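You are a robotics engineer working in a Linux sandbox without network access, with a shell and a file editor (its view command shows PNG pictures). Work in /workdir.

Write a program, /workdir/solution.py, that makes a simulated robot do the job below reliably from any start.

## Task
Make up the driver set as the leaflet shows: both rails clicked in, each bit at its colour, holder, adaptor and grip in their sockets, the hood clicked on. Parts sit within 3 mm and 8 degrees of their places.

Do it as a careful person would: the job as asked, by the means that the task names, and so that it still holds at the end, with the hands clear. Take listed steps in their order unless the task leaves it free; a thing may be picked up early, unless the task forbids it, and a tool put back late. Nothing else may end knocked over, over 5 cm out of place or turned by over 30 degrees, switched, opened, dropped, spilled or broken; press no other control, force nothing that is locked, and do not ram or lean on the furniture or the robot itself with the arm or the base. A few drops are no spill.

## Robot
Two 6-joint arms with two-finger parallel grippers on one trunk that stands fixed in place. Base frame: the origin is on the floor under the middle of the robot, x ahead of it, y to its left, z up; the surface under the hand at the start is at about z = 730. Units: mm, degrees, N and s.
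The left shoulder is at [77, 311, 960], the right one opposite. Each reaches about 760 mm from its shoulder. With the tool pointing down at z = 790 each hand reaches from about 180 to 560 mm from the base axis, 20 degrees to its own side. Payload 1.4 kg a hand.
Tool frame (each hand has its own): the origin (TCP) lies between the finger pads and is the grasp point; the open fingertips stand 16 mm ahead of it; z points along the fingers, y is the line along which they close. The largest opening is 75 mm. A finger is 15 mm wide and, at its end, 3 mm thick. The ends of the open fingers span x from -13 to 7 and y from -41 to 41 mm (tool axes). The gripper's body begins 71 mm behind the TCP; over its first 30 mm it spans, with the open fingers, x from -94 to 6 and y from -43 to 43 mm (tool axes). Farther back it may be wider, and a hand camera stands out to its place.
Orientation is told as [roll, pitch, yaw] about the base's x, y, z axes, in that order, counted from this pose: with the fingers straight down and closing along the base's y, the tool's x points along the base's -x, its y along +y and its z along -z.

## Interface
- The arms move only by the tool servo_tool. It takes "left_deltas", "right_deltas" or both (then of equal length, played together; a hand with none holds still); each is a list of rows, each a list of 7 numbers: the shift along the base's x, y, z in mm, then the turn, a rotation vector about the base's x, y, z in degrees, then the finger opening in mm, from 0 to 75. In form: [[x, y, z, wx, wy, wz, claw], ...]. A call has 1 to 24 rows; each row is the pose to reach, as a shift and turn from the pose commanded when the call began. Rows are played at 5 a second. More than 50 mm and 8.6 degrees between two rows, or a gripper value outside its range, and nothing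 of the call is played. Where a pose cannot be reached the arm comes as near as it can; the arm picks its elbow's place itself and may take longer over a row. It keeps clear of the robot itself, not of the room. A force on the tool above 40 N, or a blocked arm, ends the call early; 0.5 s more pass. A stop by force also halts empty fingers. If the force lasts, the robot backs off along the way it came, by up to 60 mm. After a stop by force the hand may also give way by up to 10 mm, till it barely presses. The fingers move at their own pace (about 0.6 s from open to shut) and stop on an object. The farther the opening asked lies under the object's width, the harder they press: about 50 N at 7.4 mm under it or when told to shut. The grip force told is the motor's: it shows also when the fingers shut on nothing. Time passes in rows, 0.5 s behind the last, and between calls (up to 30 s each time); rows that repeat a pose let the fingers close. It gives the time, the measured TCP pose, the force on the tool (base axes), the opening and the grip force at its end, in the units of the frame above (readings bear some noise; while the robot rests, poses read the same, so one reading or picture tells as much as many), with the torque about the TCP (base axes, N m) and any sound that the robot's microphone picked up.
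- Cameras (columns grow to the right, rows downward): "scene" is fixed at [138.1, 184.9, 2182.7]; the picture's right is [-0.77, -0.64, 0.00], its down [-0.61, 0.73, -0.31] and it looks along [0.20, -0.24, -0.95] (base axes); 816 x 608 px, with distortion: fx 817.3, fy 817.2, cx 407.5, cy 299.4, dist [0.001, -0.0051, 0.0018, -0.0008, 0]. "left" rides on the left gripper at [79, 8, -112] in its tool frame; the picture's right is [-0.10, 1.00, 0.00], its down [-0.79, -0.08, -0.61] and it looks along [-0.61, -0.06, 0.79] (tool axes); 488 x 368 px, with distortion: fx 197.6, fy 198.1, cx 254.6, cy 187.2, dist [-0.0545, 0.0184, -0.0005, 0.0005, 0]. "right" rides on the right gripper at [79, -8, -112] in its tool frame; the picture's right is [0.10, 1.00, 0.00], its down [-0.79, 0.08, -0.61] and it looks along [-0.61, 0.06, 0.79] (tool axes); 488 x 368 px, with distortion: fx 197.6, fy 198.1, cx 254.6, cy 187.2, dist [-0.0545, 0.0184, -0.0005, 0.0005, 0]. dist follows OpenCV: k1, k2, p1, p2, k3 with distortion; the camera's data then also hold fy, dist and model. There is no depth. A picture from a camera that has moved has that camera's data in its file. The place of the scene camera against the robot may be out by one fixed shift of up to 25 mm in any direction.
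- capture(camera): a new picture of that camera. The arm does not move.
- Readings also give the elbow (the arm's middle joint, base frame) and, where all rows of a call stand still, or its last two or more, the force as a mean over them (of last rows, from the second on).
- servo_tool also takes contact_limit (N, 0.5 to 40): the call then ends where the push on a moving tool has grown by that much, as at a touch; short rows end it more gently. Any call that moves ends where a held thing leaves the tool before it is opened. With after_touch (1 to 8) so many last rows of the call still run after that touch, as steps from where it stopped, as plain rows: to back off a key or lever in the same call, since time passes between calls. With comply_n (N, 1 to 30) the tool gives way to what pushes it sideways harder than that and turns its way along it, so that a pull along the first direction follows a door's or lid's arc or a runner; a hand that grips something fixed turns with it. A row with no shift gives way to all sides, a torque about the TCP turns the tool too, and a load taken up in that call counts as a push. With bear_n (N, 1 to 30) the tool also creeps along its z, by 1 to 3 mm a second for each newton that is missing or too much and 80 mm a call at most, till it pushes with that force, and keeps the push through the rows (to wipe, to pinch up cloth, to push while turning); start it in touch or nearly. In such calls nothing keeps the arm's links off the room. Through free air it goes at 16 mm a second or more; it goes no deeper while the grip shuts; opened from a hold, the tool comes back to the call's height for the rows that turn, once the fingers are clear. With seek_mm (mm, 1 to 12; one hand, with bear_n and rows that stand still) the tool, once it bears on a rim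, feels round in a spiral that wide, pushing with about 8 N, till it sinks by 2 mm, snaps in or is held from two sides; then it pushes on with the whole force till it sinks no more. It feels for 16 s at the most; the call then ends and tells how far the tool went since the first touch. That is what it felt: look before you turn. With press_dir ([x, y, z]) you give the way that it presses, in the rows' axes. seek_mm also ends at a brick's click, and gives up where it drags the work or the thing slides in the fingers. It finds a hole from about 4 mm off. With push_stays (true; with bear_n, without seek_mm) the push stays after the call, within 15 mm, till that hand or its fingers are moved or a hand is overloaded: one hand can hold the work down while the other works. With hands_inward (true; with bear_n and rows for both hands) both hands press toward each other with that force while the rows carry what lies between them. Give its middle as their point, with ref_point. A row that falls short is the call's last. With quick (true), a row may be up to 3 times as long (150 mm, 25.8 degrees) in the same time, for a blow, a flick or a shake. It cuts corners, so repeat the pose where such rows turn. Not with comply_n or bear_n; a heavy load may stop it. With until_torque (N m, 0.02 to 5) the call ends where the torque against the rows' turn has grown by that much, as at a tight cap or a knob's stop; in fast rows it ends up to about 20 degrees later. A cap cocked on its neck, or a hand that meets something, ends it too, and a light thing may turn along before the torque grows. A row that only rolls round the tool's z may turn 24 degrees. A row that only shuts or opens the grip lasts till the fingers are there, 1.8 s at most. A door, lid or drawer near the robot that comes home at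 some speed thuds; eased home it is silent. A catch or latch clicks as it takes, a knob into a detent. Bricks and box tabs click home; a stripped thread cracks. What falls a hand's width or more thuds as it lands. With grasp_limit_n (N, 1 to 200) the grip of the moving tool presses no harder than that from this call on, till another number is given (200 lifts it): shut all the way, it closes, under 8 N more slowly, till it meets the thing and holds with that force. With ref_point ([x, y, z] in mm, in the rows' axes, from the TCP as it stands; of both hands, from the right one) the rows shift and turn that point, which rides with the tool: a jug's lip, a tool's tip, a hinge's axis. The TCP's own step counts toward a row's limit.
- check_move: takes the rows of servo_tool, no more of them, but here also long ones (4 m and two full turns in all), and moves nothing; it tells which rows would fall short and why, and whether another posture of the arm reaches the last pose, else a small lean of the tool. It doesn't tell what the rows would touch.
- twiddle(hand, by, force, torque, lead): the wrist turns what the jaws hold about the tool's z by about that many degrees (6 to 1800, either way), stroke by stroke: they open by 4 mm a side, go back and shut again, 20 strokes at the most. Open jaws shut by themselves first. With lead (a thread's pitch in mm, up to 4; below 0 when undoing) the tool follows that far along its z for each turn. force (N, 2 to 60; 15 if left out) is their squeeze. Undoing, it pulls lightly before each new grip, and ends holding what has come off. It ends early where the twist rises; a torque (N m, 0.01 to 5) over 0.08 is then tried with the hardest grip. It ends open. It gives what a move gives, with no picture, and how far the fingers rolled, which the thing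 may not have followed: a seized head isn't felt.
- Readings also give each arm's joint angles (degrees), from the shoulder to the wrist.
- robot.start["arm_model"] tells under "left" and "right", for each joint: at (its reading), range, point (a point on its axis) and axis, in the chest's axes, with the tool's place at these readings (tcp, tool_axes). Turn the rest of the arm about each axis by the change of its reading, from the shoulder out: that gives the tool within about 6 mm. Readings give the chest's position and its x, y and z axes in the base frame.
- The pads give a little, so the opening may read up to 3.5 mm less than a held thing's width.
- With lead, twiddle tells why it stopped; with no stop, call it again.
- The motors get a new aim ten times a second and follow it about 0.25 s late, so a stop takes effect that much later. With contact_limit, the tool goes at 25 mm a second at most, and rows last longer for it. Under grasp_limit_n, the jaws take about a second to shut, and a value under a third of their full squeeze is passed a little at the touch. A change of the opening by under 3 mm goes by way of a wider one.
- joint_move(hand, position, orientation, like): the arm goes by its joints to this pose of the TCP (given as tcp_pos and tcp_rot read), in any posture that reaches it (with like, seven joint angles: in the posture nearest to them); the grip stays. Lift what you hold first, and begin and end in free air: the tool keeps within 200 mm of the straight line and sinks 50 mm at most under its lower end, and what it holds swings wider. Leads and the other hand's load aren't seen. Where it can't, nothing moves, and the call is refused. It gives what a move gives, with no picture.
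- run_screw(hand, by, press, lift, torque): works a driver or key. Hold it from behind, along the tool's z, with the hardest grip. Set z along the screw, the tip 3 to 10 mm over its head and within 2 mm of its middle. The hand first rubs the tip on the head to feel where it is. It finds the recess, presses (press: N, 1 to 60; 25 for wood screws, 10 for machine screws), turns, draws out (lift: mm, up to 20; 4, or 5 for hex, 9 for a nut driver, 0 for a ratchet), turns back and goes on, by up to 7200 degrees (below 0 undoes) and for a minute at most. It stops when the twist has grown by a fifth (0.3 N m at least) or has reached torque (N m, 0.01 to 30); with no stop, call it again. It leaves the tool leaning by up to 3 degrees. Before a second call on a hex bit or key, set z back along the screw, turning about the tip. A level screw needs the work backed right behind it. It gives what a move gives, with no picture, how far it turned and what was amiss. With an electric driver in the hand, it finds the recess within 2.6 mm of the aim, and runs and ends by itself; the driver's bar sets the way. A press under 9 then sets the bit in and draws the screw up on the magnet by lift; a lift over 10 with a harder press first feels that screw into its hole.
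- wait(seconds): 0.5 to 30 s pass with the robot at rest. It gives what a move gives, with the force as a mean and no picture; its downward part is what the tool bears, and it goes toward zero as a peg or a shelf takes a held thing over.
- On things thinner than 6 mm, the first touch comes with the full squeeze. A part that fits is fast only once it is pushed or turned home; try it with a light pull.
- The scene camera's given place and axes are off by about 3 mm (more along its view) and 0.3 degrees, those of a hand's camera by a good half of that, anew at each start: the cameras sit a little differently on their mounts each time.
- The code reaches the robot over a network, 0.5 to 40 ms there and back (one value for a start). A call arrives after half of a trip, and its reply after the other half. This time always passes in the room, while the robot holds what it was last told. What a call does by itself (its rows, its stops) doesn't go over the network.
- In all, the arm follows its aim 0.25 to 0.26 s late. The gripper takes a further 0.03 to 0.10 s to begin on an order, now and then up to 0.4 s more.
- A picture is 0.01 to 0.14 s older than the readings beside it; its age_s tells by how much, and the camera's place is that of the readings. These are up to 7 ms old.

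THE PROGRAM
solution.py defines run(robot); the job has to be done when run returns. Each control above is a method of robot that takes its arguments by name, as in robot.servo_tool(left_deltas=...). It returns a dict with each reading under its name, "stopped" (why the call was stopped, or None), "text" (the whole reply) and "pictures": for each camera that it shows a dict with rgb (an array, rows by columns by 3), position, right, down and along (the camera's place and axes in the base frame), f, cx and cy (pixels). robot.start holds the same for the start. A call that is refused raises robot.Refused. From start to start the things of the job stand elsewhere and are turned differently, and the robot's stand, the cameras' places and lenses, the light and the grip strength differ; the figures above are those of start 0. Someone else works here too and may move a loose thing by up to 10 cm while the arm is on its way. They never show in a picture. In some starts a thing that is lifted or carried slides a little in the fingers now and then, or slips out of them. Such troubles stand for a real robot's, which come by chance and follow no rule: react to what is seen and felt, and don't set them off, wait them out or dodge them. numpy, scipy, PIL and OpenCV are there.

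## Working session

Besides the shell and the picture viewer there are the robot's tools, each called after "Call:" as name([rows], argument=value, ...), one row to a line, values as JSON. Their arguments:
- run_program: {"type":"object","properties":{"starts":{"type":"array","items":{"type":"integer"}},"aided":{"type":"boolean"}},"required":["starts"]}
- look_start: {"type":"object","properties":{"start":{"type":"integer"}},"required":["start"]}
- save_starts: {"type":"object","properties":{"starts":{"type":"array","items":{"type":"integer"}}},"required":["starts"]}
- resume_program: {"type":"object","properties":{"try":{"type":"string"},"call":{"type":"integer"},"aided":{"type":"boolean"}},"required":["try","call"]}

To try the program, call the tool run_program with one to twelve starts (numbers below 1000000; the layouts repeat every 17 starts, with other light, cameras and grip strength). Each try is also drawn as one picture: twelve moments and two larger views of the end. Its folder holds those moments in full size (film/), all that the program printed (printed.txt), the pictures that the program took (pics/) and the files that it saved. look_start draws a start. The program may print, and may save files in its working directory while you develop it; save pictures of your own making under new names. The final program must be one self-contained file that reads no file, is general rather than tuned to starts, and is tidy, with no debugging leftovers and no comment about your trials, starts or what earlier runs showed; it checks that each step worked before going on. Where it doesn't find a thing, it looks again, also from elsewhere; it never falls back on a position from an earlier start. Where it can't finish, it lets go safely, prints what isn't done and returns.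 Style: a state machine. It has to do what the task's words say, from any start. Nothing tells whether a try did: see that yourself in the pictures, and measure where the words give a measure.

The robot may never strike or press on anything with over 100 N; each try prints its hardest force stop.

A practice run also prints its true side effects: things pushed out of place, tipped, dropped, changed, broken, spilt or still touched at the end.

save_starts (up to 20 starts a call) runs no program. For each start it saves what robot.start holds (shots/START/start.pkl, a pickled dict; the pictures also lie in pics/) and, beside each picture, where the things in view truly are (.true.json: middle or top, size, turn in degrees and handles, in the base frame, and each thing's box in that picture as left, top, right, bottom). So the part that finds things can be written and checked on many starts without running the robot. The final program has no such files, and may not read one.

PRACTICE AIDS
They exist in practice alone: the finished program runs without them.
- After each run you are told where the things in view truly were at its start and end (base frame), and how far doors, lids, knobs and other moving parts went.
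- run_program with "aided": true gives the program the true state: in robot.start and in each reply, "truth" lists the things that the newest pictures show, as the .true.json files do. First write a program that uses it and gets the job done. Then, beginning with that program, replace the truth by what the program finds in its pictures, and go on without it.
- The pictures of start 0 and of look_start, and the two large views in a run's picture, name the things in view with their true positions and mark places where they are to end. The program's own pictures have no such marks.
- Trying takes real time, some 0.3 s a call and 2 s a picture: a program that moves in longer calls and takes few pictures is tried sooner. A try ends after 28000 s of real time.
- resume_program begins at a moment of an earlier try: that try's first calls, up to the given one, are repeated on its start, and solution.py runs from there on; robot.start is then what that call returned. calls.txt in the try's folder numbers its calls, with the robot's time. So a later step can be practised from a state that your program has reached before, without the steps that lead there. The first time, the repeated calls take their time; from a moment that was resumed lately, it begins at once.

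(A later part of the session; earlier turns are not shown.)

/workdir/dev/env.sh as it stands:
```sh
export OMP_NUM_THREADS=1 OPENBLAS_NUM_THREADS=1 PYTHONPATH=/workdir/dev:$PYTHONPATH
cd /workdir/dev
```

Call:
run_program(starts=[175,176,177,179,180,182,183,135], aided=true)

```text
start 175: the program ran to its end; ended at 832 s after 539 calls; force stops 0; side effects: none; picture: runs/042_start175/film.png
truly, at the start (base frame, mm): red collar bit middle [560.0, 180.0, 765.0], turned -90.0 degrees; orange collar bit middle [500.0, 140.0, 765.0], turned -90.0 degrees; yellow collar bit middle [560.0, 100.0, 765.0], turned -90.0 degrees; green collar bit middle [500.0, 220.0, 765.0], turned -90.0 degrees; blue collar bit middle [500.0, 100.0, 765.0], turned -90.0 degrees; purple collar bit middle [560.0, 140.0, 765.0], turned -90.0 degrees; pink collar bit middle [500.0, 180.0, 765.0], turned -90.0 degrees; white collar bit middle [560.0, 220.0, 765.0], turned -90.0 degrees; silver bit holder middle [485.0, -315.0, 767.0], turned -90.0 degrees; gold socket adaptor middle [386.0, -280.0, 752.0], turned 68.0 degrees; stubby grip middle [440.0, -424.0, 765.0], turned -9.0 degrees; bit rail middle [674.0, -15.0, 747.0], turned 30.0 degrees; bit rail middle [667.0, -236.0, 747.0], turned -88.0 degrees; clear hood middle [576.0, -318.0, 770.0], turned -105.0 degrees; driver case middle [520.0, -80.0, 749.0], turned -90.0 degrees; blue plug middle [508.0, 622.0, 736.0], turned -90.0 degrees
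truly, at the end (base frame, mm): red collar bit middle [526.0, 0.0, 773.0], turned -90.0 degrees; orange collar bit middle [526.0, -22.0, 773.0], turned -90.0 degrees; yellow collar bit middle [526.0, -44.0, 773.0], turned -90.0 degrees; green collar bit middle [526.0, -66.0, 773.0], turned -28.0 degrees; blue collar bit middle [526.0, -94.0, 773.0], turned -90.0 degrees; purple collar bit middle [526.0, -116.0, 773.0], turned -150.0 degrees; pink collar bit middle [526.0, -138.0, 773.0], turned -150.0 degrees; white collar bit middle [526.0, -160.0, 773.0], turned -89.0 degrees; silver bit holder middle [502.0, -20.0, 773.0], turned -89.0 degrees; gold socket adaptor middle [502.0, -80.0, 768.0], turned 88.0 degrees; stubby grip middle [502.0, -140.0, 771.0], turned 81.0 degrees; bit rail middle [526.0, -33.0, 753.0], turned 90.0 degrees; bit rail middle [526.0, -127.0, 753.0], turned 90.0 degrees; clear hood middle [514.0, -80.0, 776.0], turned -90.0 degrees; blue plug middle [508.0, 622.0, 736.0], turned -90.0 degrees
The set is made up.

start 176: the program ran to its end; ended at 690 s after 473 calls; force stops 0; side effects: none; picture: runs/042_start176/film.png
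truly, at the start (base frame, mm): red collar bit middle [510.0, 130.0, 765.0], turned -90.0 degrees; orange collar bit middle [450.0, 90.0, 765.0], turned -90.0 degrees; yellow collar bit middle [510.0, 50.0, 765.0], turned -90.0 degrees; green collar bit middle [450.0, 170.0, 765.0], turned -90.0 degrees; blue collar bit middle [450.0, 50.0, 765.0], turned -90.0 degrees; purple collar bit middle [510.0, 90.0, 765.0], turned -90.0 degrees; pink collar bit middle [450.0, 130.0, 765.0], turned -90.0 degrees; white collar bit middle [510.0, 170.0, 765.0], turned -90.0 degrees; silver bit holder middle [435.0, -365.0, 767.0], turned -90.0 degrees; gold socket adaptor middle [375.0, -226.0, 762.0], turned -145.0 degrees; stubby grip middle [476.0, -443.0, 765.0], turned 98.0 degrees; bit rail middle [599.0, 26.0, 747.0], turned 125.0 degrees; bit rail middle [596.0, -180.0, 747.0], turned 165.0 degrees; clear hood middle [530.0, -385.0, 770.0], turned -90.0 degrees; slip printer middle [625.0, 640.0, 794.0], turned -90.0 degrees
truly, at the end (base frame, mm): red collar bit middle [476.0, -51.0, 773.0], turned -89.0 degrees; orange collar bit middle [476.0, -73.0, 773.0], turned -89.0 degrees; yellow collar bit middle [476.0, -95.0, 773.0], turned -30.0 degrees; green collar bit middle [476.0, -117.0, 773.0], turned -151.0 degrees; blue collar bit middle [476.0, -145.0, 773.0], turned -30.0 degrees; purple collar bit middle [476.0, -167.0, 773.0], turned -30.0 degrees; pink collar bit middle [476.0, -189.0, 773.0], turned -30.0 degrees; white collar bit middle [476.0, -211.0, 773.0], turned -90.0 degrees; silver bit holder middle [452.0, -71.0, 773.0], turned -93.0 degrees; gold socket adaptor middle [452.0, -131.0, 768.0], turned -90.0 degrees; stubby grip middle [453.0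, -191.0, 771.0], turned 86.0 degrees; bit rail middle [476.0, -84.0, 753.0], turned 90.0 degrees; bit rail middle [476.0, -178.0, 753.0], turned -90.0 degrees; clear hood middle [464.0, -131.0, 776.0], turned 90.0 degrees; driver case middle [469.0, -131.0, 749.0], turned -90.0 degrees; slip printer middle [625.0, 640.0, 794.0], turned -90.0 degrees
The set is made up.

start 177: the program ran to its end; ended at 610 s after 350 calls; force stops 0; side effects: bit rail is still touched; picture: runs/042_start177/film.png
truly, at the start (base frame, mm): red collar bit middle [510.0, 280.0, 765.0], turned -90.0 degrees; orange collar bit middle [450.0, 240.0, 765.0], turned -90.0 degrees; yellow collar bit middle [510.0, 200.0, 765.0], turned -90.0 degrees; green collar bit middle [450.0, 320.0, 765.0], turned -90.0 degrees; blue collar bit middle [450.0, 200.0, 765.0], turned -90.0 degrees; purple collar bit middle [510.0, 240.0, 765.0], turned -90.0 degrees; pink collar bit middle [450.0, 280.0, 765.0], turned -90.0 degrees; white collar bit middle [510.0, 320.0, 765.0], turned -90.0 degrees; silver bit holder middle [435.0, -215.0, 767.0], turned -90.0 degrees; gold socket adaptor middle [413.0, -173.0, 762.0], turned -117.0 degrees; stubby grip middle [438.0, -410.0, 740.0], turned -2.0 degrees; bit rail middle [644.0, 75.0, 747.0], turned 66.0 degrees; bit rail middle [620.0, -106.0, 747.0], turned 58.0 degrees; clear hood middle [587.0, -283.0, 770.0], turned -46.0 degrees; driver case middle [470.0, 20.0, 749.0], turned -90.0 degrees; driver set board middle [510.0, 20.0, 742.0], turned -90.0 degrees
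truly, at the end (base frame, mm): red collar bit middle [510.0, 280.0, 765.0], turned -90.0 degrees; orange collar bit middle [450.0, 240.0, 765.0], turned -90.0 degrees; yellow collar bit middle [510.0, 200.0, 765.0], turned -90.0 degrees; green collar bit middle [450.0, 320.0, 765.0], turned -90.0 degrees; blue collar bit middle [450.0, 200.0, 765.0], turned -90.0 degrees; purple collar bit middle [510.0, 240.0, 765.0], turned -90.0 degrees; pink collar bit middle [450.0, 280.0, 765.0], turned -90.0 degrees; white collar bit middle [510.0, 320.0, 765.0], turned -90.0 degrees; silver bit holder middle [435.0, -215.0, 767.0], turned -90.0 degrees; gold socket adaptor middle [413.0, -173.0, 762.0], turned -117.0 degrees; stubby grip middle [438.0, -410.0, 740.0], turned -2.0 degrees; bit rail middle [382.0, -6.0, 753.0], turned 90.0 degrees; bit rail middle [620.0, -106.0, 747.0], turned 58.0 degrees; clear hood middle [587.0, -283.0, 770.0], turned -46.0 degrees; driver case middle [375.0, -53.0, 749.0], turned -90.0 degrees; driver set board middle [510.0, 20.0, 742.0], turned -90.0 degrees
Not in place: rail, rail, red bit, orange bit, yellow bit, green bit, blue bit, purple bit, pink bit, white bit, holder, adaptor, grip, hood

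start 179: the program ran to its end; ended at 666 s after 438 calls; force stops 0; side effects: none; picture: runs/042_start179/film.png
truly, at the start (base frame, mm): red collar bit middle [510.0, 230.0, 765.0], turned -90.0 degrees; orange collar bit middle [450.0, 190.0, 765.0], turned -90.0 degrees; yellow collar bit middle [510.0, 150.0, 765.0], turned -90.0 degrees; green collar bit middle [450.0, 270.0, 765.0], turned -90.0 degrees; blue collar bit middle [450.0, 150.0, 765.0], turned -90.0 degrees; purple collar bit middle [510.0, 190.0, 765.0], turned -90.0 degrees; pink collar bit middle [450.0, 230.0, 765.0], turned -90.0 degrees; white collar bit middle [510.0, 270.0, 765.0], turned -90.0 degrees; silver bit holder middle [435.0, -265.0, 767.0], turned -90.0 degrees; gold socket adaptor middle [414.0, -235.0, 762.0], turned 89.0 degrees; stubby grip middle [468.0, -409.0, 765.0], turned -9.0 degrees; bit rail middle [614.0, 68.0, 747.0], turned 159.0 degrees; bit rail middle [618.0, -46.0, 747.0], turned 7.0 degrees; clear hood middle [559.0, -312.0, 770.0], turned -70.0 degrees; driver case middle [470.0, -30.0, 749.0], turned -90.0 degrees; driver set board middle [510.0, -30.0, 742.0], turned -90.0 degrees
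truly, at the end (base frame, mm): red collar bit middle [476.0, 50.0, 773.0], turned 150.0 degrees; orange collar bit middle [476.0, 28.0, 773.0], turned -90.0 degrees; yellow collar bit middle [476.0, 6.0, 773.0], turned -90.0 degrees; green collar bit middle [476.0, -16.0, 773.0], turned -90.0 degrees; blue collar bit middle [476.0, -44.0, 773.0], turned -90.0 degrees; purple collar bit middle [476.0, -66.0, 773.0], turned -91.0 degrees; pink collar bit middle [476.0, -88.0, 773.0], turned -91.0 degrees; white collar bit middle [476.0, -110.0, 773.0], turned -90.0 degrees; silver bit holder middle [452.0, 30.0, 773.0], turned -30.0 degrees; gold socket adaptor middle [452.0, -30.0, 768.0], turned 94.0 degrees; stubby grip middle [452.0, -90.0, 771.0], turned 1.0 degrees; bit rail middle [476.0, -77.0, 753.0], turned 90.0 degrees; bit rail middle [476.0, 17.0, 753.0], turned 90.0 degrees; clear hood middle [464.0, -30.0, 776.0], turned 90.0 degrees; blue plug middle [458.0, 672.0, 736.0], turned -90.0 degrees
The set is made up.

start 180: the program ran to its end; ended at 765 s after 491 calls; force stops 0; side effects: none; picture: runs/042_start180/film.png
truly, at the start (base frame, mm): red collar bit middle [510.0, 230.0, 765.0], turned -90.0 degrees; orange collar bit middle [450.0, 190.0, 765.0], turned -90.0 degrees; yellow collar bit middle [510.0, 150.0, 765.0], turned -90.0 degrees; green collar bit middle [450.0, 270.0, 765.0], turned -90.0 degrees; blue collar bit middle [450.0, 150.0, 765.0], turned -90.0 degrees; purple collar bit middle [510.0, 190.0, 765.0], turned -90.0 degrees; pink collar bit middle [450.0, 230.0, 765.0], turned -90.0 degrees; white collar bit middle [510.0, 270.0, 765.0], turned -90.0 degrees; silver bit holder middle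 [435.0, -265.0, 767.0], turned -90.0 degrees; gold socket adaptor middle [414.0, -212.0, 762.0], turned 146.0 degrees; stubby grip middle [485.0, -425.0, 765.0], turned 3.0 degrees; bit rail middle [638.0, 40.0, 747.0], turned 0.0 degrees; bit rail middle [619.0, -193.0, 747.0], turned 94.0 degrees; clear hood middle [596.0, -338.0, 770.0], turned 2.0 degrees; blue plug middle [458.0, 672.0, 736.0], turned -90.0 degrees
truly, at the end (base frame, mm): red collar bit middle [477.0, 50.0, 773.0], turned 90.0 degrees; orange collar bit middle [477.0, 28.0, 773.0], turned -92.0 degrees; yellow collar bit middle [477.0, 6.0, 773.0], turned -88.0 degrees; green collar bit middle [476.0, -16.0, 773.0], turned -90.0 degrees; blue collar bit middle [477.0, -44.0, 773.0], turned -90.0 degrees; purple collar bit middle [476.0, -65.0, 773.0], turned -91.0 degrees; pink collar bit middle [476.0, -88.0, 773.0], turned -90.0 degrees; white collar bit middle [476.0, -110.0, 773.0], turned -90.0 degrees; silver bit holder middle [453.0, 30.0, 773.0], turned -149.0 degrees; gold socket adaptor middle [453.0, -30.0, 768.0], turned 88.0 degrees; stubby grip middle [452.0, -90.0, 771.0], turned -30.0 degrees; bit rail middle [477.0, 17.0, 753.0], turned -90.0 degrees; bit rail middle [476.0, -77.0, 753.0], turned 90.0 degrees; clear hood middle [465.0, -30.0, 776.0], turned 90.0 degrees; blue plug middle [458.0, 672.0, 736.0], turned -90.0 degrees
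The set is made up.

start 182: the program ran to its end; ended at 813 s after 529 calls; force stops 0; side effects: none; picture: runs/042_start182/film.png
truly, at the start (base frame, mm): red collar bit middle [560.0, 280.0, 765.0], turned -90.0 degrees; orange collar bit middle [500.0, 240.0, 765.0], turned -90.0 degrees; yellow collar bit middle [560.0, 200.0, 765.0], turned -90.0 degrees; green collar bit middle [500.0, 320.0, 765.0], turned -90.0 degrees; blue collar bit middle [500.0, 200.0, 765.0], turned -90.0 degrees; purple collar bit middle [560.0, 240.0, 765.0], turned -90.0 degrees; pink collar bit middle [500.0, 280.0, 765.0], turned -90.0 degrees; white collar bit middle [560.0, 320.0, 765.0], turned -90.0 degrees; silver bit holder middle [485.0, -215.0, 767.0], turned -90.0 degrees; gold socket adaptor middle [463.0, -152.0, 762.0], turned 39.0 degrees; stubby grip middle [535.0, -356.0, 765.0], turned -14.0 degrees; bit rail middle [689.0, 104.0, 747.0], turned -113.0 degrees; bit rail middle [686.0, -68.0, 747.0], turned 32.0 degrees; clear hood middle [637.0, -237.0, 770.0], turned 179.0 degrees; driver case middle [520.0, 20.0, 749.0], turned -90.0 degrees; driver set board middle [560.0, 20.0, 742.0], turned -90.0 degrees
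truly, at the end (base frame, mm): red collar bit middle [526.0, 101.0, 773.0], turned 151.0 degrees; orange collar bit middle [526.0, 79.0, 773.0], turned -90.0 degrees; yellow collar bit middle [526.0, 57.0, 773.0], turned -151.0 degrees; green collar bit middle [526.0, 35.0, 773.0], turned -90.0 degrees; blue collar bit middle [526.0, 7.0, 773.0], turned -91.0 degrees; purple collar bit middle [526.0, -15.0, 773.0], turned -91.0 degrees; pink collar bit middle [526.0, -38.0, 773.0], turned -90.0 degrees; white collar bit middle [526.0, -59.0, 773.0], turned -89.0 degrees; silver bit holder middle [502.0, 81.0, 773.0], turned -30.0 degrees; gold socket adaptor middle [502.0, 20.0, 768.0], turned 29.0 degrees; stubby grip middle [503.0, -40.0, 771.0], turned 54.0 degrees; bit rail middle [526.0, 68.0, 753.0], turned 90.0 degrees; bit rail middle [526.0, -26.0, 753.0], turned 90.0 degrees; clear hood middle [514.0, 21.0, 776.0], turned -90.0 degrees; blue plug middle [508.0, 722.0, 736.0], turned -90.0 degrees
The set is made up.

start 183: the program ran to its end; ended at 719 s after 464 calls; force stops 0; side effects: none; picture: runs/042_start183/film.png
truly, at the start (base frame, mm): red collar bit middle [510.0, 180.0, 765.0], turned -90.0 degrees; orange collar bit middle [450.0, 140.0, 765.0], turned -90.0 degrees; yellow collar bit middle [510.0, 100.0, 765.0], turned -90.0 degrees; green collar bit middle [450.0, 220.0, 765.0], turned -90.0 degrees; blue collar bit middle [450.0, 100.0, 765.0], turned -90.0 degrees; purple collar bit middle [510.0, 140.0, 765.0], turned -90.0 degrees; pink collar bit middle [450.0, 180.0, 765.0], turned -90.0 degrees; white collar bit middle [510.0, 220.0, 765.0], turned -90.0 degrees; silver bit holder middle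 [435.0, -315.0, 767.0], turned -90.0 degrees; gold socket adaptor middle [472.0, -270.0, 762.0], turned 19.0 degrees; stubby grip middle [348.0, -383.0, 755.0], turned 115.0 degrees; bit rail middle [578.0, 41.0, 747.0], turned -84.0 degrees; bit rail middle [589.0, -127.0, 747.0], turned -54.0 degrees; clear hood middle [542.0, -310.0, 770.0], turned 80.0 degrees; driver case middle [470.0, -80.0, 749.0], turned -90.0 degrees; driver set board middle [510.0, -80.0, 742.0], turned -90.0 degrees
truly, at the end (base frame, mm): red collar bit middle [476.0, 0.0, 773.0], turned -30.0 degrees; orange collar bit middle [476.0, -22.0, 773.0], turned -90.0 degrees; yellow collar bit middle [476.0, -44.0, 773.0], turned -90.0 degrees; green collar bit middle [476.0, -66.0, 773.0], turned -150.0 degrees; blue collar bit middle [476.0, -94.0, 773.0], turned -30.0 degrees; purple collar bit middle [476.0, -116.0, 773.0], turned -29.0 degrees; pink collar bit middle [476.0, -138.0, 773.0], turned -90.0 degrees; white collar bit middle [476.0, -160.0, 773.0], turned -90.0 degrees; silver bit holder middle [452.0, -20.0, 773.0], turned -92.0 degrees; gold socket adaptor middle [452.0, -80.0, 768.0], turned 90.0 degrees; stubby grip middle [453.0, -140.0, 771.0], turned -177.0 degrees; bit rail middle [476.0, -33.0, 753.0], turned -90.0 degrees; bit rail middle [476.0, -127.0, 753.0], turned 90.0 degrees; clear hood middle [464.0, -80.0, 776.0], turned 90.0 degrees; blue plug middle [458.0, 622.0, 736.0], turned -90.0 degrees
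The set is made up.

start 135: the program ran to its end; ended at 729 s after 463 calls; force stops 0; side effects: none; picture: runs/042_start135/film.png
truly, at the start (base frame, mm): red collar bit middle [510.0, 280.0, 765.0], turned -90.0 degrees; orange collar bit middle [450.0, 240.0, 765.0], turned -90.0 degrees; yellow collar bit middle [510.0, 200.0, 765.0], turned -90.0 degrees; green collar bit middle [450.0, 320.0, 765.0], turned -90.0 degrees; blue collar bit middle [450.0, 200.0, 765.0], turned -90.0 degrees; purple collar bit middle [510.0, 240.0, 765.0], turned -90.0 degrees; pink collar bit middle [450.0, 280.0, 765.0], turned -90.0 degrees; white collar bit middle [510.0, 320.0, 765.0], turned -90.0 degrees; silver bit holder middle [435.0, -215.0, 767.0], turned -90.0 degrees; gold socket adaptor middle [405.0, -183.0, 762.0], turned 144.0 degrees; stubby grip middle [480.0, -302.0, 765.0], turned -69.0 degrees; bit rail middle [630.0, 47.0, 747.0], turned -61.0 degrees; bit rail middle [585.0, -111.0, 747.0], turned 129.0 degrees; clear hood middle [590.0, -268.0, 770.0], turned 84.0 degrees; blue plug middle [458.0, 722.0, 736.0], turned -90.0 degrees; slip printer middle [625.0, 790.0, 794.0], turned -90.0 degrees
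truly, at the end (base frame, mm): red collar bit middle [476.0, 99.0, 773.0], turned 148.0 degrees; orange collar bit middle [476.0, 77.0, 773.0], turned -92.0 degrees; yellow collar bit middle [476.0, 55.0, 773.0], turned -91.0 degrees; green collar bit middle [476.0, 33.0, 773.0], turned -90.0 degrees; blue collar bit middle [476.0, 5.0, 773.0], turned -91.0 degrees; purple collar bit middle [476.0, -17.0, 773.0], turned -92.0 degrees; pink collar bit middle [476.0, -39.0, 773.0], turned -92.0 degrees; white collar bit middle [476.0, -61.0, 773.0], turned -154.0 degrees; silver bit holder middle [452.0, 79.0, 773.0], turned -150.0 degrees; gold socket adaptor middle [452.0, 19.0, 768.0], turned -151.0 degrees; stubby grip middle [453.0, -41.0, 771.0], turned -20.0 degrees; bit rail middle [476.0, 66.0, 753.0], turned -90.0 degrees; bit rail middle [476.0, -28.0, 753.0], turned -90.0 degrees; clear hood middle [464.0, 19.0, 776.0], turned 90.0 degrees; blue plug middle [458.0, 722.0, 736.0], turned -90.0 degrees
The set is made up.
```

```bash
. /workdir/dev/env.sh; cat ../runs/042_start177/out.txt | cut -c1-220 | head -230
```

```text
0 LOCATE None None
1 board [459.3 24.0 738.1] 0.82
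1 leaflet [237.1 44.4 -10.0 -0.09 1.01 0.71] 0.94
1 CHOOSE None None
1 SURVEY None None
7 calib left [-0.29 0.74 1.12 0.06 0.10 -0.06] 0.93
8   look l  m 0.87 n 976 a 0  
8 found purple bit [39.4 220.3 24.7] [0.00 0.00 1.00] 1.02 0.97 False True
8 found white bit [40.2 300.3 24.8] [0.00 -0.00 1.00] 1.07 0.96 False True
8 found pink bit [-20.2 260.1 24.7] [-0.00 0.00 1.00] 0.91 0.99 False True
8 found blue bit [-20.1 180.2 24.7] [0.00 0.00 1.00] 0.89 0.98 False True
8 found orange bit [-20.5 220.3 24.7] [0.00 0.00 1.00] 0.75 0.98 False True
8 found yellow bit [40.1 179.6 24.8] [-0.00 0.00 1.00] 0.88 0.79 False True
8 found red bit [39.8 260.1 24.7] [0.00 0.00 1.00] 0.76 0.63 False True
8 found green bit [-20.5 300.0 24.7] [-0.00 0.00 1.00] 0.84 0.54 False True
8 CHOOSE None None
8 SURVEY None None
10   look l  m 0.85 n 539 a 0  
10 found rail [174.3 54.1 7.0] [0.00 0.00 1.00] 1.12 0.93 False False
10 face [0.00 0.00 1.00] 0.56 1.54
10 face [-0.91 0.41 -0.00] 0.81 0.06
10 CHOOSE None None
10 SURVEY None None
16 calib right [-1.27 -0.57 0.16 0.01 0.10 -0.06] 0.79
17   look r  m 0.89 n 643 a 0  
17 found rail [150.1 -126.2 7.0] [-0.00 0.00 1.00] 0.81 0.98 False False
17 face [0.00 0.00 1.00] 0.62 1.31
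17 face [-0.85 0.53 0.00] 0.53 0.06
17 CHOOSE None None
17 SURVEY None None
19   look r  m 0.88 n 919 a 0  
19 found holder [-35.0 -235.1 27.0] [0.00 0.00 1.00] 0.77 0.91 False True
19 found hood [117.9 -303.6 30.0] [-0.00 0.00 1.00] 1.18 0.89 False False
19 found adaptor [-56.8 -192.6 22.6] [-0.01 -0.00 1.00] 1.40 0.39 False False
19 CHOOSE None None
19 SURVEY None None
21   look r  m 0.96 n 166 a 0  
21 CHOOSE None None
21 SURVEY None None
23   look r  m 0.85 n 704 a 0  
23 found grip [-32.3 -431.8 0.03] [-1.00 -0.00 0.00] 0.60 0.61 False False
23 CHOOSE None None
23 APPROACH rail None
23   pick right l40 t-14 False [7.2]
25   look r  m 0.88 n 582 a 0  
25 doubt rail 115.00 0.72
25 found rail [174.3 54.7 7.0] [0.00 0.00 1.00] 0.86 0.72 False False
25 GRASP rail right
27   look r  m 0.94 n 487 a 0  
27   align [1.06 -1.8 -0.48 0.27 0.03 -0.65] 1.53
28   trimmed [-0.00 -0.03 -0.19 0.12 -0.02 0.11]
29   floor -8.24 -3.41 [-9.0 -5.7 6.7]
30   floor -0.01 -3.41 [-8.6 -4.6 8.2]
33   shut 15.40 [-20.0 0.00 41.3]
35   look r  m 0.88 n 607 a 0 held 0.56 TRUE-EST [-0.15 0.57 0.34] tilt 16/14
35   lifted 15.10
35 CARRY rail right
35   way 9.16 [-136.0 -20.0 -10.0] l40 t0 [91.0]
37   look r  m 0.93 n 687 a 0 held 0.52 TRUE-EST [0.99 1.7 -0.49] tilt 2/1
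37 SET_DOWN rail right
39   look r  m 0.75 n 525 a 0 held 0.56 TRUE-EST [1.8 2.7 -1.40] tilt 2/1
39   align [3.0 1.7 0.10 0.28 -1.11 -0.43] 0.97
40   trimmed [0.21 -0.24 -0.17 0.07 0.06 -0.10]
41 LET_GO rail right
46   look r  m 0.91 n 669 a 0  
46 found rail [-139.0 -14.6 -3.0] [0.00 -0.00 1.00] 0.56 0.94 False False
46 face [-0.00 0.00 1.00] 0.59 1.13
46 CHOOSE rail right
46 APPROACH rail right
46   pick right l27 t0 True [118.7]
48   look r  m 0.93 n 692 a 0  
48 doubt rail 131.00 0.97
48 found rail [-138.9 -14.3 -3.0] [0.00 -0.00 1.00] 0.53 0.96 False False
48 GRASP rail right
50   look r  m 0.80 n 585 a 0  
50   align [0.47 1.46 4.1 0.26 -0.16 0.61] 3.06
54   trimmed [0.13 -0.04 0.02 -0.33 -0.24 0.01]
55   look r  m 0.79 n 569 a 0  
55   align [0.49 0.13 0.29 -1.37 -1.06 0.08] 0.60
55   trimmed [0.34 0.09 0.20 -0.34 -0.27 0.01]
56   shut 14.90 [-0.03 -0.00 29.0]
58   look r  m 0.93 n 710 a 0 held 0.73 TRUE-EST [0.93 0.97 0.51] tilt 0/1
58   lifted 14.90
58 CARRY rail right
58   way 1.01 seat l29 t0 [35.1]
60   look r  m 0.90 n 539 a 0 held 0.85 TRUE-EST [-0.03 1.49 -0.30] tilt 1/0
61 LINE_UP rail right
62   look r  m 0.87 n 619 a 0 held 0.87 TRUE-EST [0.63 0.88 -0.03] tilt 1/0
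62   align [0.75 0.10 -3.0 0.18 -0.16 0.71] 2.03
70   trimmed [0.61 2.1 0.67 0.20 -0.16 0.06]
71   look r  m 0.64 n 660 a 1 held 0.77 TRUE-EST [-2.2 -1.02 4.2] tilt 0/1
71   align [0.12 1.23 8.2 0.84 0.35 0.41] 3.36
79   trimmed [-0.53 0.38 1.00 0.36 0.17 0.05]
80   look r  m 0.61 n 665 a 1 held 0.74 TRUE-EST [-2.0 -0.65 8.1] tilt 1/1
80   align [0.37 1.5 8.1 1.01 -0.46 0.17] 3.10
88   trimmed [0.36 0.03 0.64 0.13 -0.10 -0.02]
89   dip -> [-4.8 -3.4 -1.6 -1.06 0.94 0.29]
89 CLICK_IN rail right
91   look r  m 0.67 n 666 a 0 held 0.78 TRUE-EST [-6.8 -1.5 3.9] tilt 0/1
91   push -1.12 2 0.00 -> [0.64 -0.80 0.14 -0.47 0.56 -0.31] [3.8 2.4 0.50] 
92   press 6 0 [7.0 4.8 4.8] 
93   press 10 0 [-0.40 1.20 7.6] 
94   press 15 0 [2.0 1.00 12.6] 
95   press 21 0 [0.40 2.2 19.0] 
96 SETBACK stopped in row 3 (right hand): the arm was blocked; the commanded pose is now the measured one
96 RECOVER rail right
100   look r LOST m 0.34 n 509 a 4 held 0.56 TRUE-EST [-0.44 -0.12 0.43] tilt 4/1
100 CARRY rail right
100   way 1.04 seat l29 t0 [34.3]
103   look r LOST m 0.27 n 553 a 4 held 0.56 TRUE-EST [-0.14 0.88 0.70] tilt 3/1
103 SETBACK the picture does not show the case
103 RECOVER rail right
105   look r LOST m 0.28 n 546 a 4 held 0.57 TRUE-EST [-0.28 0.76 0.70] tilt 3/1
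105 CARRY rail right
105   way 7.68 [-68.0 -20.0 0.00] l29 t0 [129.1]
107   look r LOST m 0.26 n 696 a 4 held 0.53 TRUE-EST [-4.3 -1.7 0.97] tilt 3/1
107 SET_DOWN rail right
109   look r LOST m 0.03 n 759 a 4 held 0.35 TRUE-EST [-3.8 -2.4 1.35] tilt 4/0
109   align [1.17 -0.35 -6.1 -0.01 -0.09 0.33] 1.86
117   trimmed [-0.41 -0.51 -1.8 -0.35 0.16 0.00]
118 LET_GO rail right
123   look r LOST m 0.34 n 715 a 4  
123 CHOOSE rail right
123 FIND rail right
123 SURVEY rail right
125   look r LOST m 0.26 n 713 a 4  
125 CHOOSE rail right
125 SURVEY rail right
127   look r LOST m 0.29 n 651 a 4  
127 CHOOSE rail right
127 SURVEY rail right
129   look r LOST m 0.29 n 584 a 4  
129 CHOOSE rail right
129 SURVEY rail right
131   look r LOST m 0.33 n 720 a 4  
131 CHOOSE rail right
131 SURVEY rail right
134   look l LOST m 0.44 n 984 a 4  
134 CHOOSE rail right
134 SURVEY rail right
136   look l LOST m 0.46 n 593 a 4  
136 CHOOSE rail right
136 SURVEY rail right
138   look l LOST m 0.37 n 887 a 4  
138 CHOOSE rail right
138 SURVEY rail right
141   look r  m 0.54 n 461 a 0  
141 found rail [-78.8 -13.4 6.9] [-0.00 -0.00 1.00] 1.20 0.56 False False
141 face [0.00 -0.00 1.00] 0.60 1.19
141 CHOOSE rail right
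141 APPROACH rail right
141   pick left l19 t0 True [98.1]
145   look l LOST m 0.08 n 560 a 4  
145 GRASP rail left
147   look l LOST m 0.09 n 616 a 4  
147   align [1.31 1.19 -13.0 0.36 0.35 1.35] 9.17
155   trimmed [0.37 0.30 -8.8 0.02 0.03 0.02]
156   look l LOST m 0.07 n 612 a 4  
156   align [2.2 0.83 -12.6 0.17 0.11 2.4] 9.01
164   trimmed [1.06 0.23 -8.8 -0.09 -0.04 0.02]
165   look l LOST m 0.07 n 583 a 4  
165   align [3.1 -0.11 -12.6 -0.22 -0.20 -1.7] 9.09
173   trimmed [1.7 0.23 -8.8 -0.09 0.04 -0.03]
173 SETBACK the hand did not get to the part
173 RECOVER rail left
175 CHOOSE rail left
175 APPROACH rail left
175   pick right l28 t0 True [130.1]
180   look r LOST m 0.28 n 676 a 4  
180 GRASP rail right
182   look r LOST m 0.09 n 750 a 4  
182   align [0.55 -1.6 -1.8 0.00 0.12 -1.7] 1.72
190   trimmed [-0.16 -0.71 -1.43 0.32 0.07 -0.03]
191 SETBACK the jaws hold the rail by its edges
191 RECOVER rail right
193 CHOOSE rail right
193 APPROACH rail right
193   pick left l19 t0 True [93.4]
198   look l LOST m 0.17 n 551 a 4  
198 GRASP rail left
200   look l LOST m 0.09 n 622 a 4  
200   align [-0.42 0.74 -12.2 0.05 0.44 -0.36] 8.59
208   trimmed [-0.83 0.24 -8.5 -0.04 0.10 -0.01]
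209   look l LOST m 0.13 n 608 a 4  
209   align [-0.39 0.92 -12.2 -0.19 0.40 0.09] 8.54
217   trimmed [-0.38 1.44 -8.6 -0.13 0.23 0.03]
218   look l LOST m 0.04 n 611 a 4  
218   align [-0.73 1.35 -12.3 -0.49 0.93 0.13] 8.71
226   trimmed [-0.87 0.92 -8.5 -0.06 0.21 0.01]
226 SETBACK the hand did not get to the part
226 RECOVER rail left
228 CHOOSE rail left
228 APPROACH rail left
228   pick left l0 t0 True [48.9]
230   look l LOST m 0.24 n 589 a 4  
230 GRASP rail left
232   look l LOST m 0.17 n 557 a 4  
232   align [1.15 1.9 -12.3 0.21 0.39 0.77] 8.76
240   trimmed [0.38 -2.1 -8.6 -0.42 0.15 0.10]
241   look l LOST m 0.21 n 569 a 4  
241   align [1.09 -2.0 -12.4 -1.7 0.58 0.71] 8.84
249   trimmed [0.68 -2.5 -8.7 -0.54 0.15 0.10]
250   look l LOST m 0.20 n 569 a 4  
250   align [1.06 -3.6 -12.4 -2.2 0.58 0.58] 9.12
258   trimmed [0.95 -2.4 -8.7 -0.59 0.09 0.10]
258 SETBACK the hand did not get to the part
258 RECOVER rail left
260 CHOOSE rail left
260 APPROACH rail left
260 DRAW_IN rail left
260   stroke right l0 t-45 [-10.0 0.21 0.00] [99.7]
265   look r LOST m 0.11 n 679 a 4  
267   look r LOST m 0.16 n 511 a 4  
267   align [0.09 2.9 0.60 0.40 -0.18 -0.29] 2.07
270   trimmed [0.07 -0.06 -0.04 -0.05 0.06 -0.05]
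271   drawn [2.7 0.97 2.5 0.29 -0.77 -0.31]
273   look r LOST m 0.20 n 572 a 4  
273 CHOOSE rail right
273 APPROACH rail right
273   pick right l27 t0 True [132.2]
275   look r LOST m 0.32 n 707 a 4  
275 GRASP rail right
277   look r LOST m 0.06 n 763 a 4  
277   align [-0.04 2.2 0.64 -0.06 0.15 -1.00] 1.60
279   trimmed [-0.11 0.30 -0.19 -0.13 -0.05 -0.05]
280 SETBACK the jaws hold the rail by its edges
280 RECOVER rail right
282 SETBACK stopped in row 5 (right hand): the held thing left the tool; the commanded pose is now the measured one
282 RECOVER rail right
285 CHOOSE rail right
```

View /workdir/runs/042_start177/film.png

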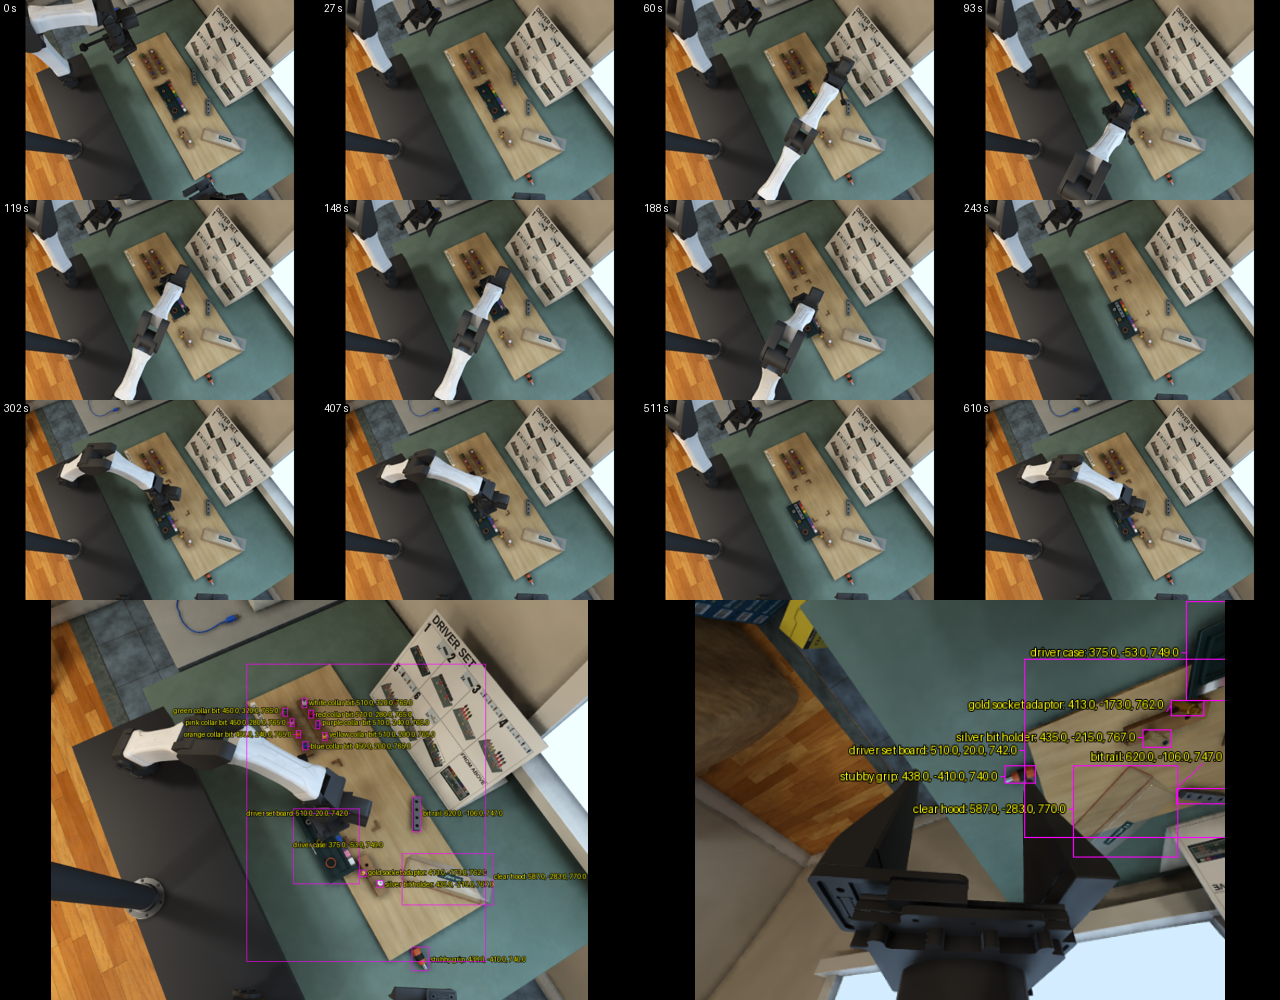

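```bash
. /workdir/dev/env.sh; sed -n 58,102p ../runs/042_start177/calls.txt | cut -c1-420; python3 ds.py 042_start177 '[60,62,71,80,91,100]' 1.3 3
```

```text
58 110.0 s capture
59 113.1 s servo_tool
60 113.1 s capture
61 116.4 s servo_tool
62 116.5 s capture
63 118.1 s servo_tool
64 119.1 s servo_tool
65 120.4 s servo_tool
66 121.8 s servo_tool
67 123.1 s servo_tool
68 124.5 s servo_tool
69 125.8 s servo_tool
70 127.2 s servo_tool
71 127.2 s capture
72 129.1 s servo_tool
73 130.4 s servo_tool
74 131.7 s servo_tool
75 132.7 s servo_tool
76 134.0 s servo_tool
77 135.0 s servo_tool
78 135.9 s servo_tool
79 136.9 s servo_tool
80 136.9 s capture
81 138.9 s servo_tool
82 140.2 s servo_tool
83 141.6 s servo_tool
84 142.6 s servo_tool
85 143.5 s servo_tool
86 144.5 s servo_tool
87 145.4 s servo_tool
88 146.8 s servo_tool
89 148.4 s servo_tool
90 149.9 s servo_tool
91 150.0 s capture
92 151.4 s servo_tool
93 152.6 s servo_tool
94 153.8 s servo_tool
95 154.9 s servo_tool
96 156.6 s servo_tool
97 157.3 s joint_move
98 158.1 s servo_tool
99 160.8 s servo_tool
100 160.9 s capture
101 164.4 s servo_tool
102 166.3 s servo_tool
```

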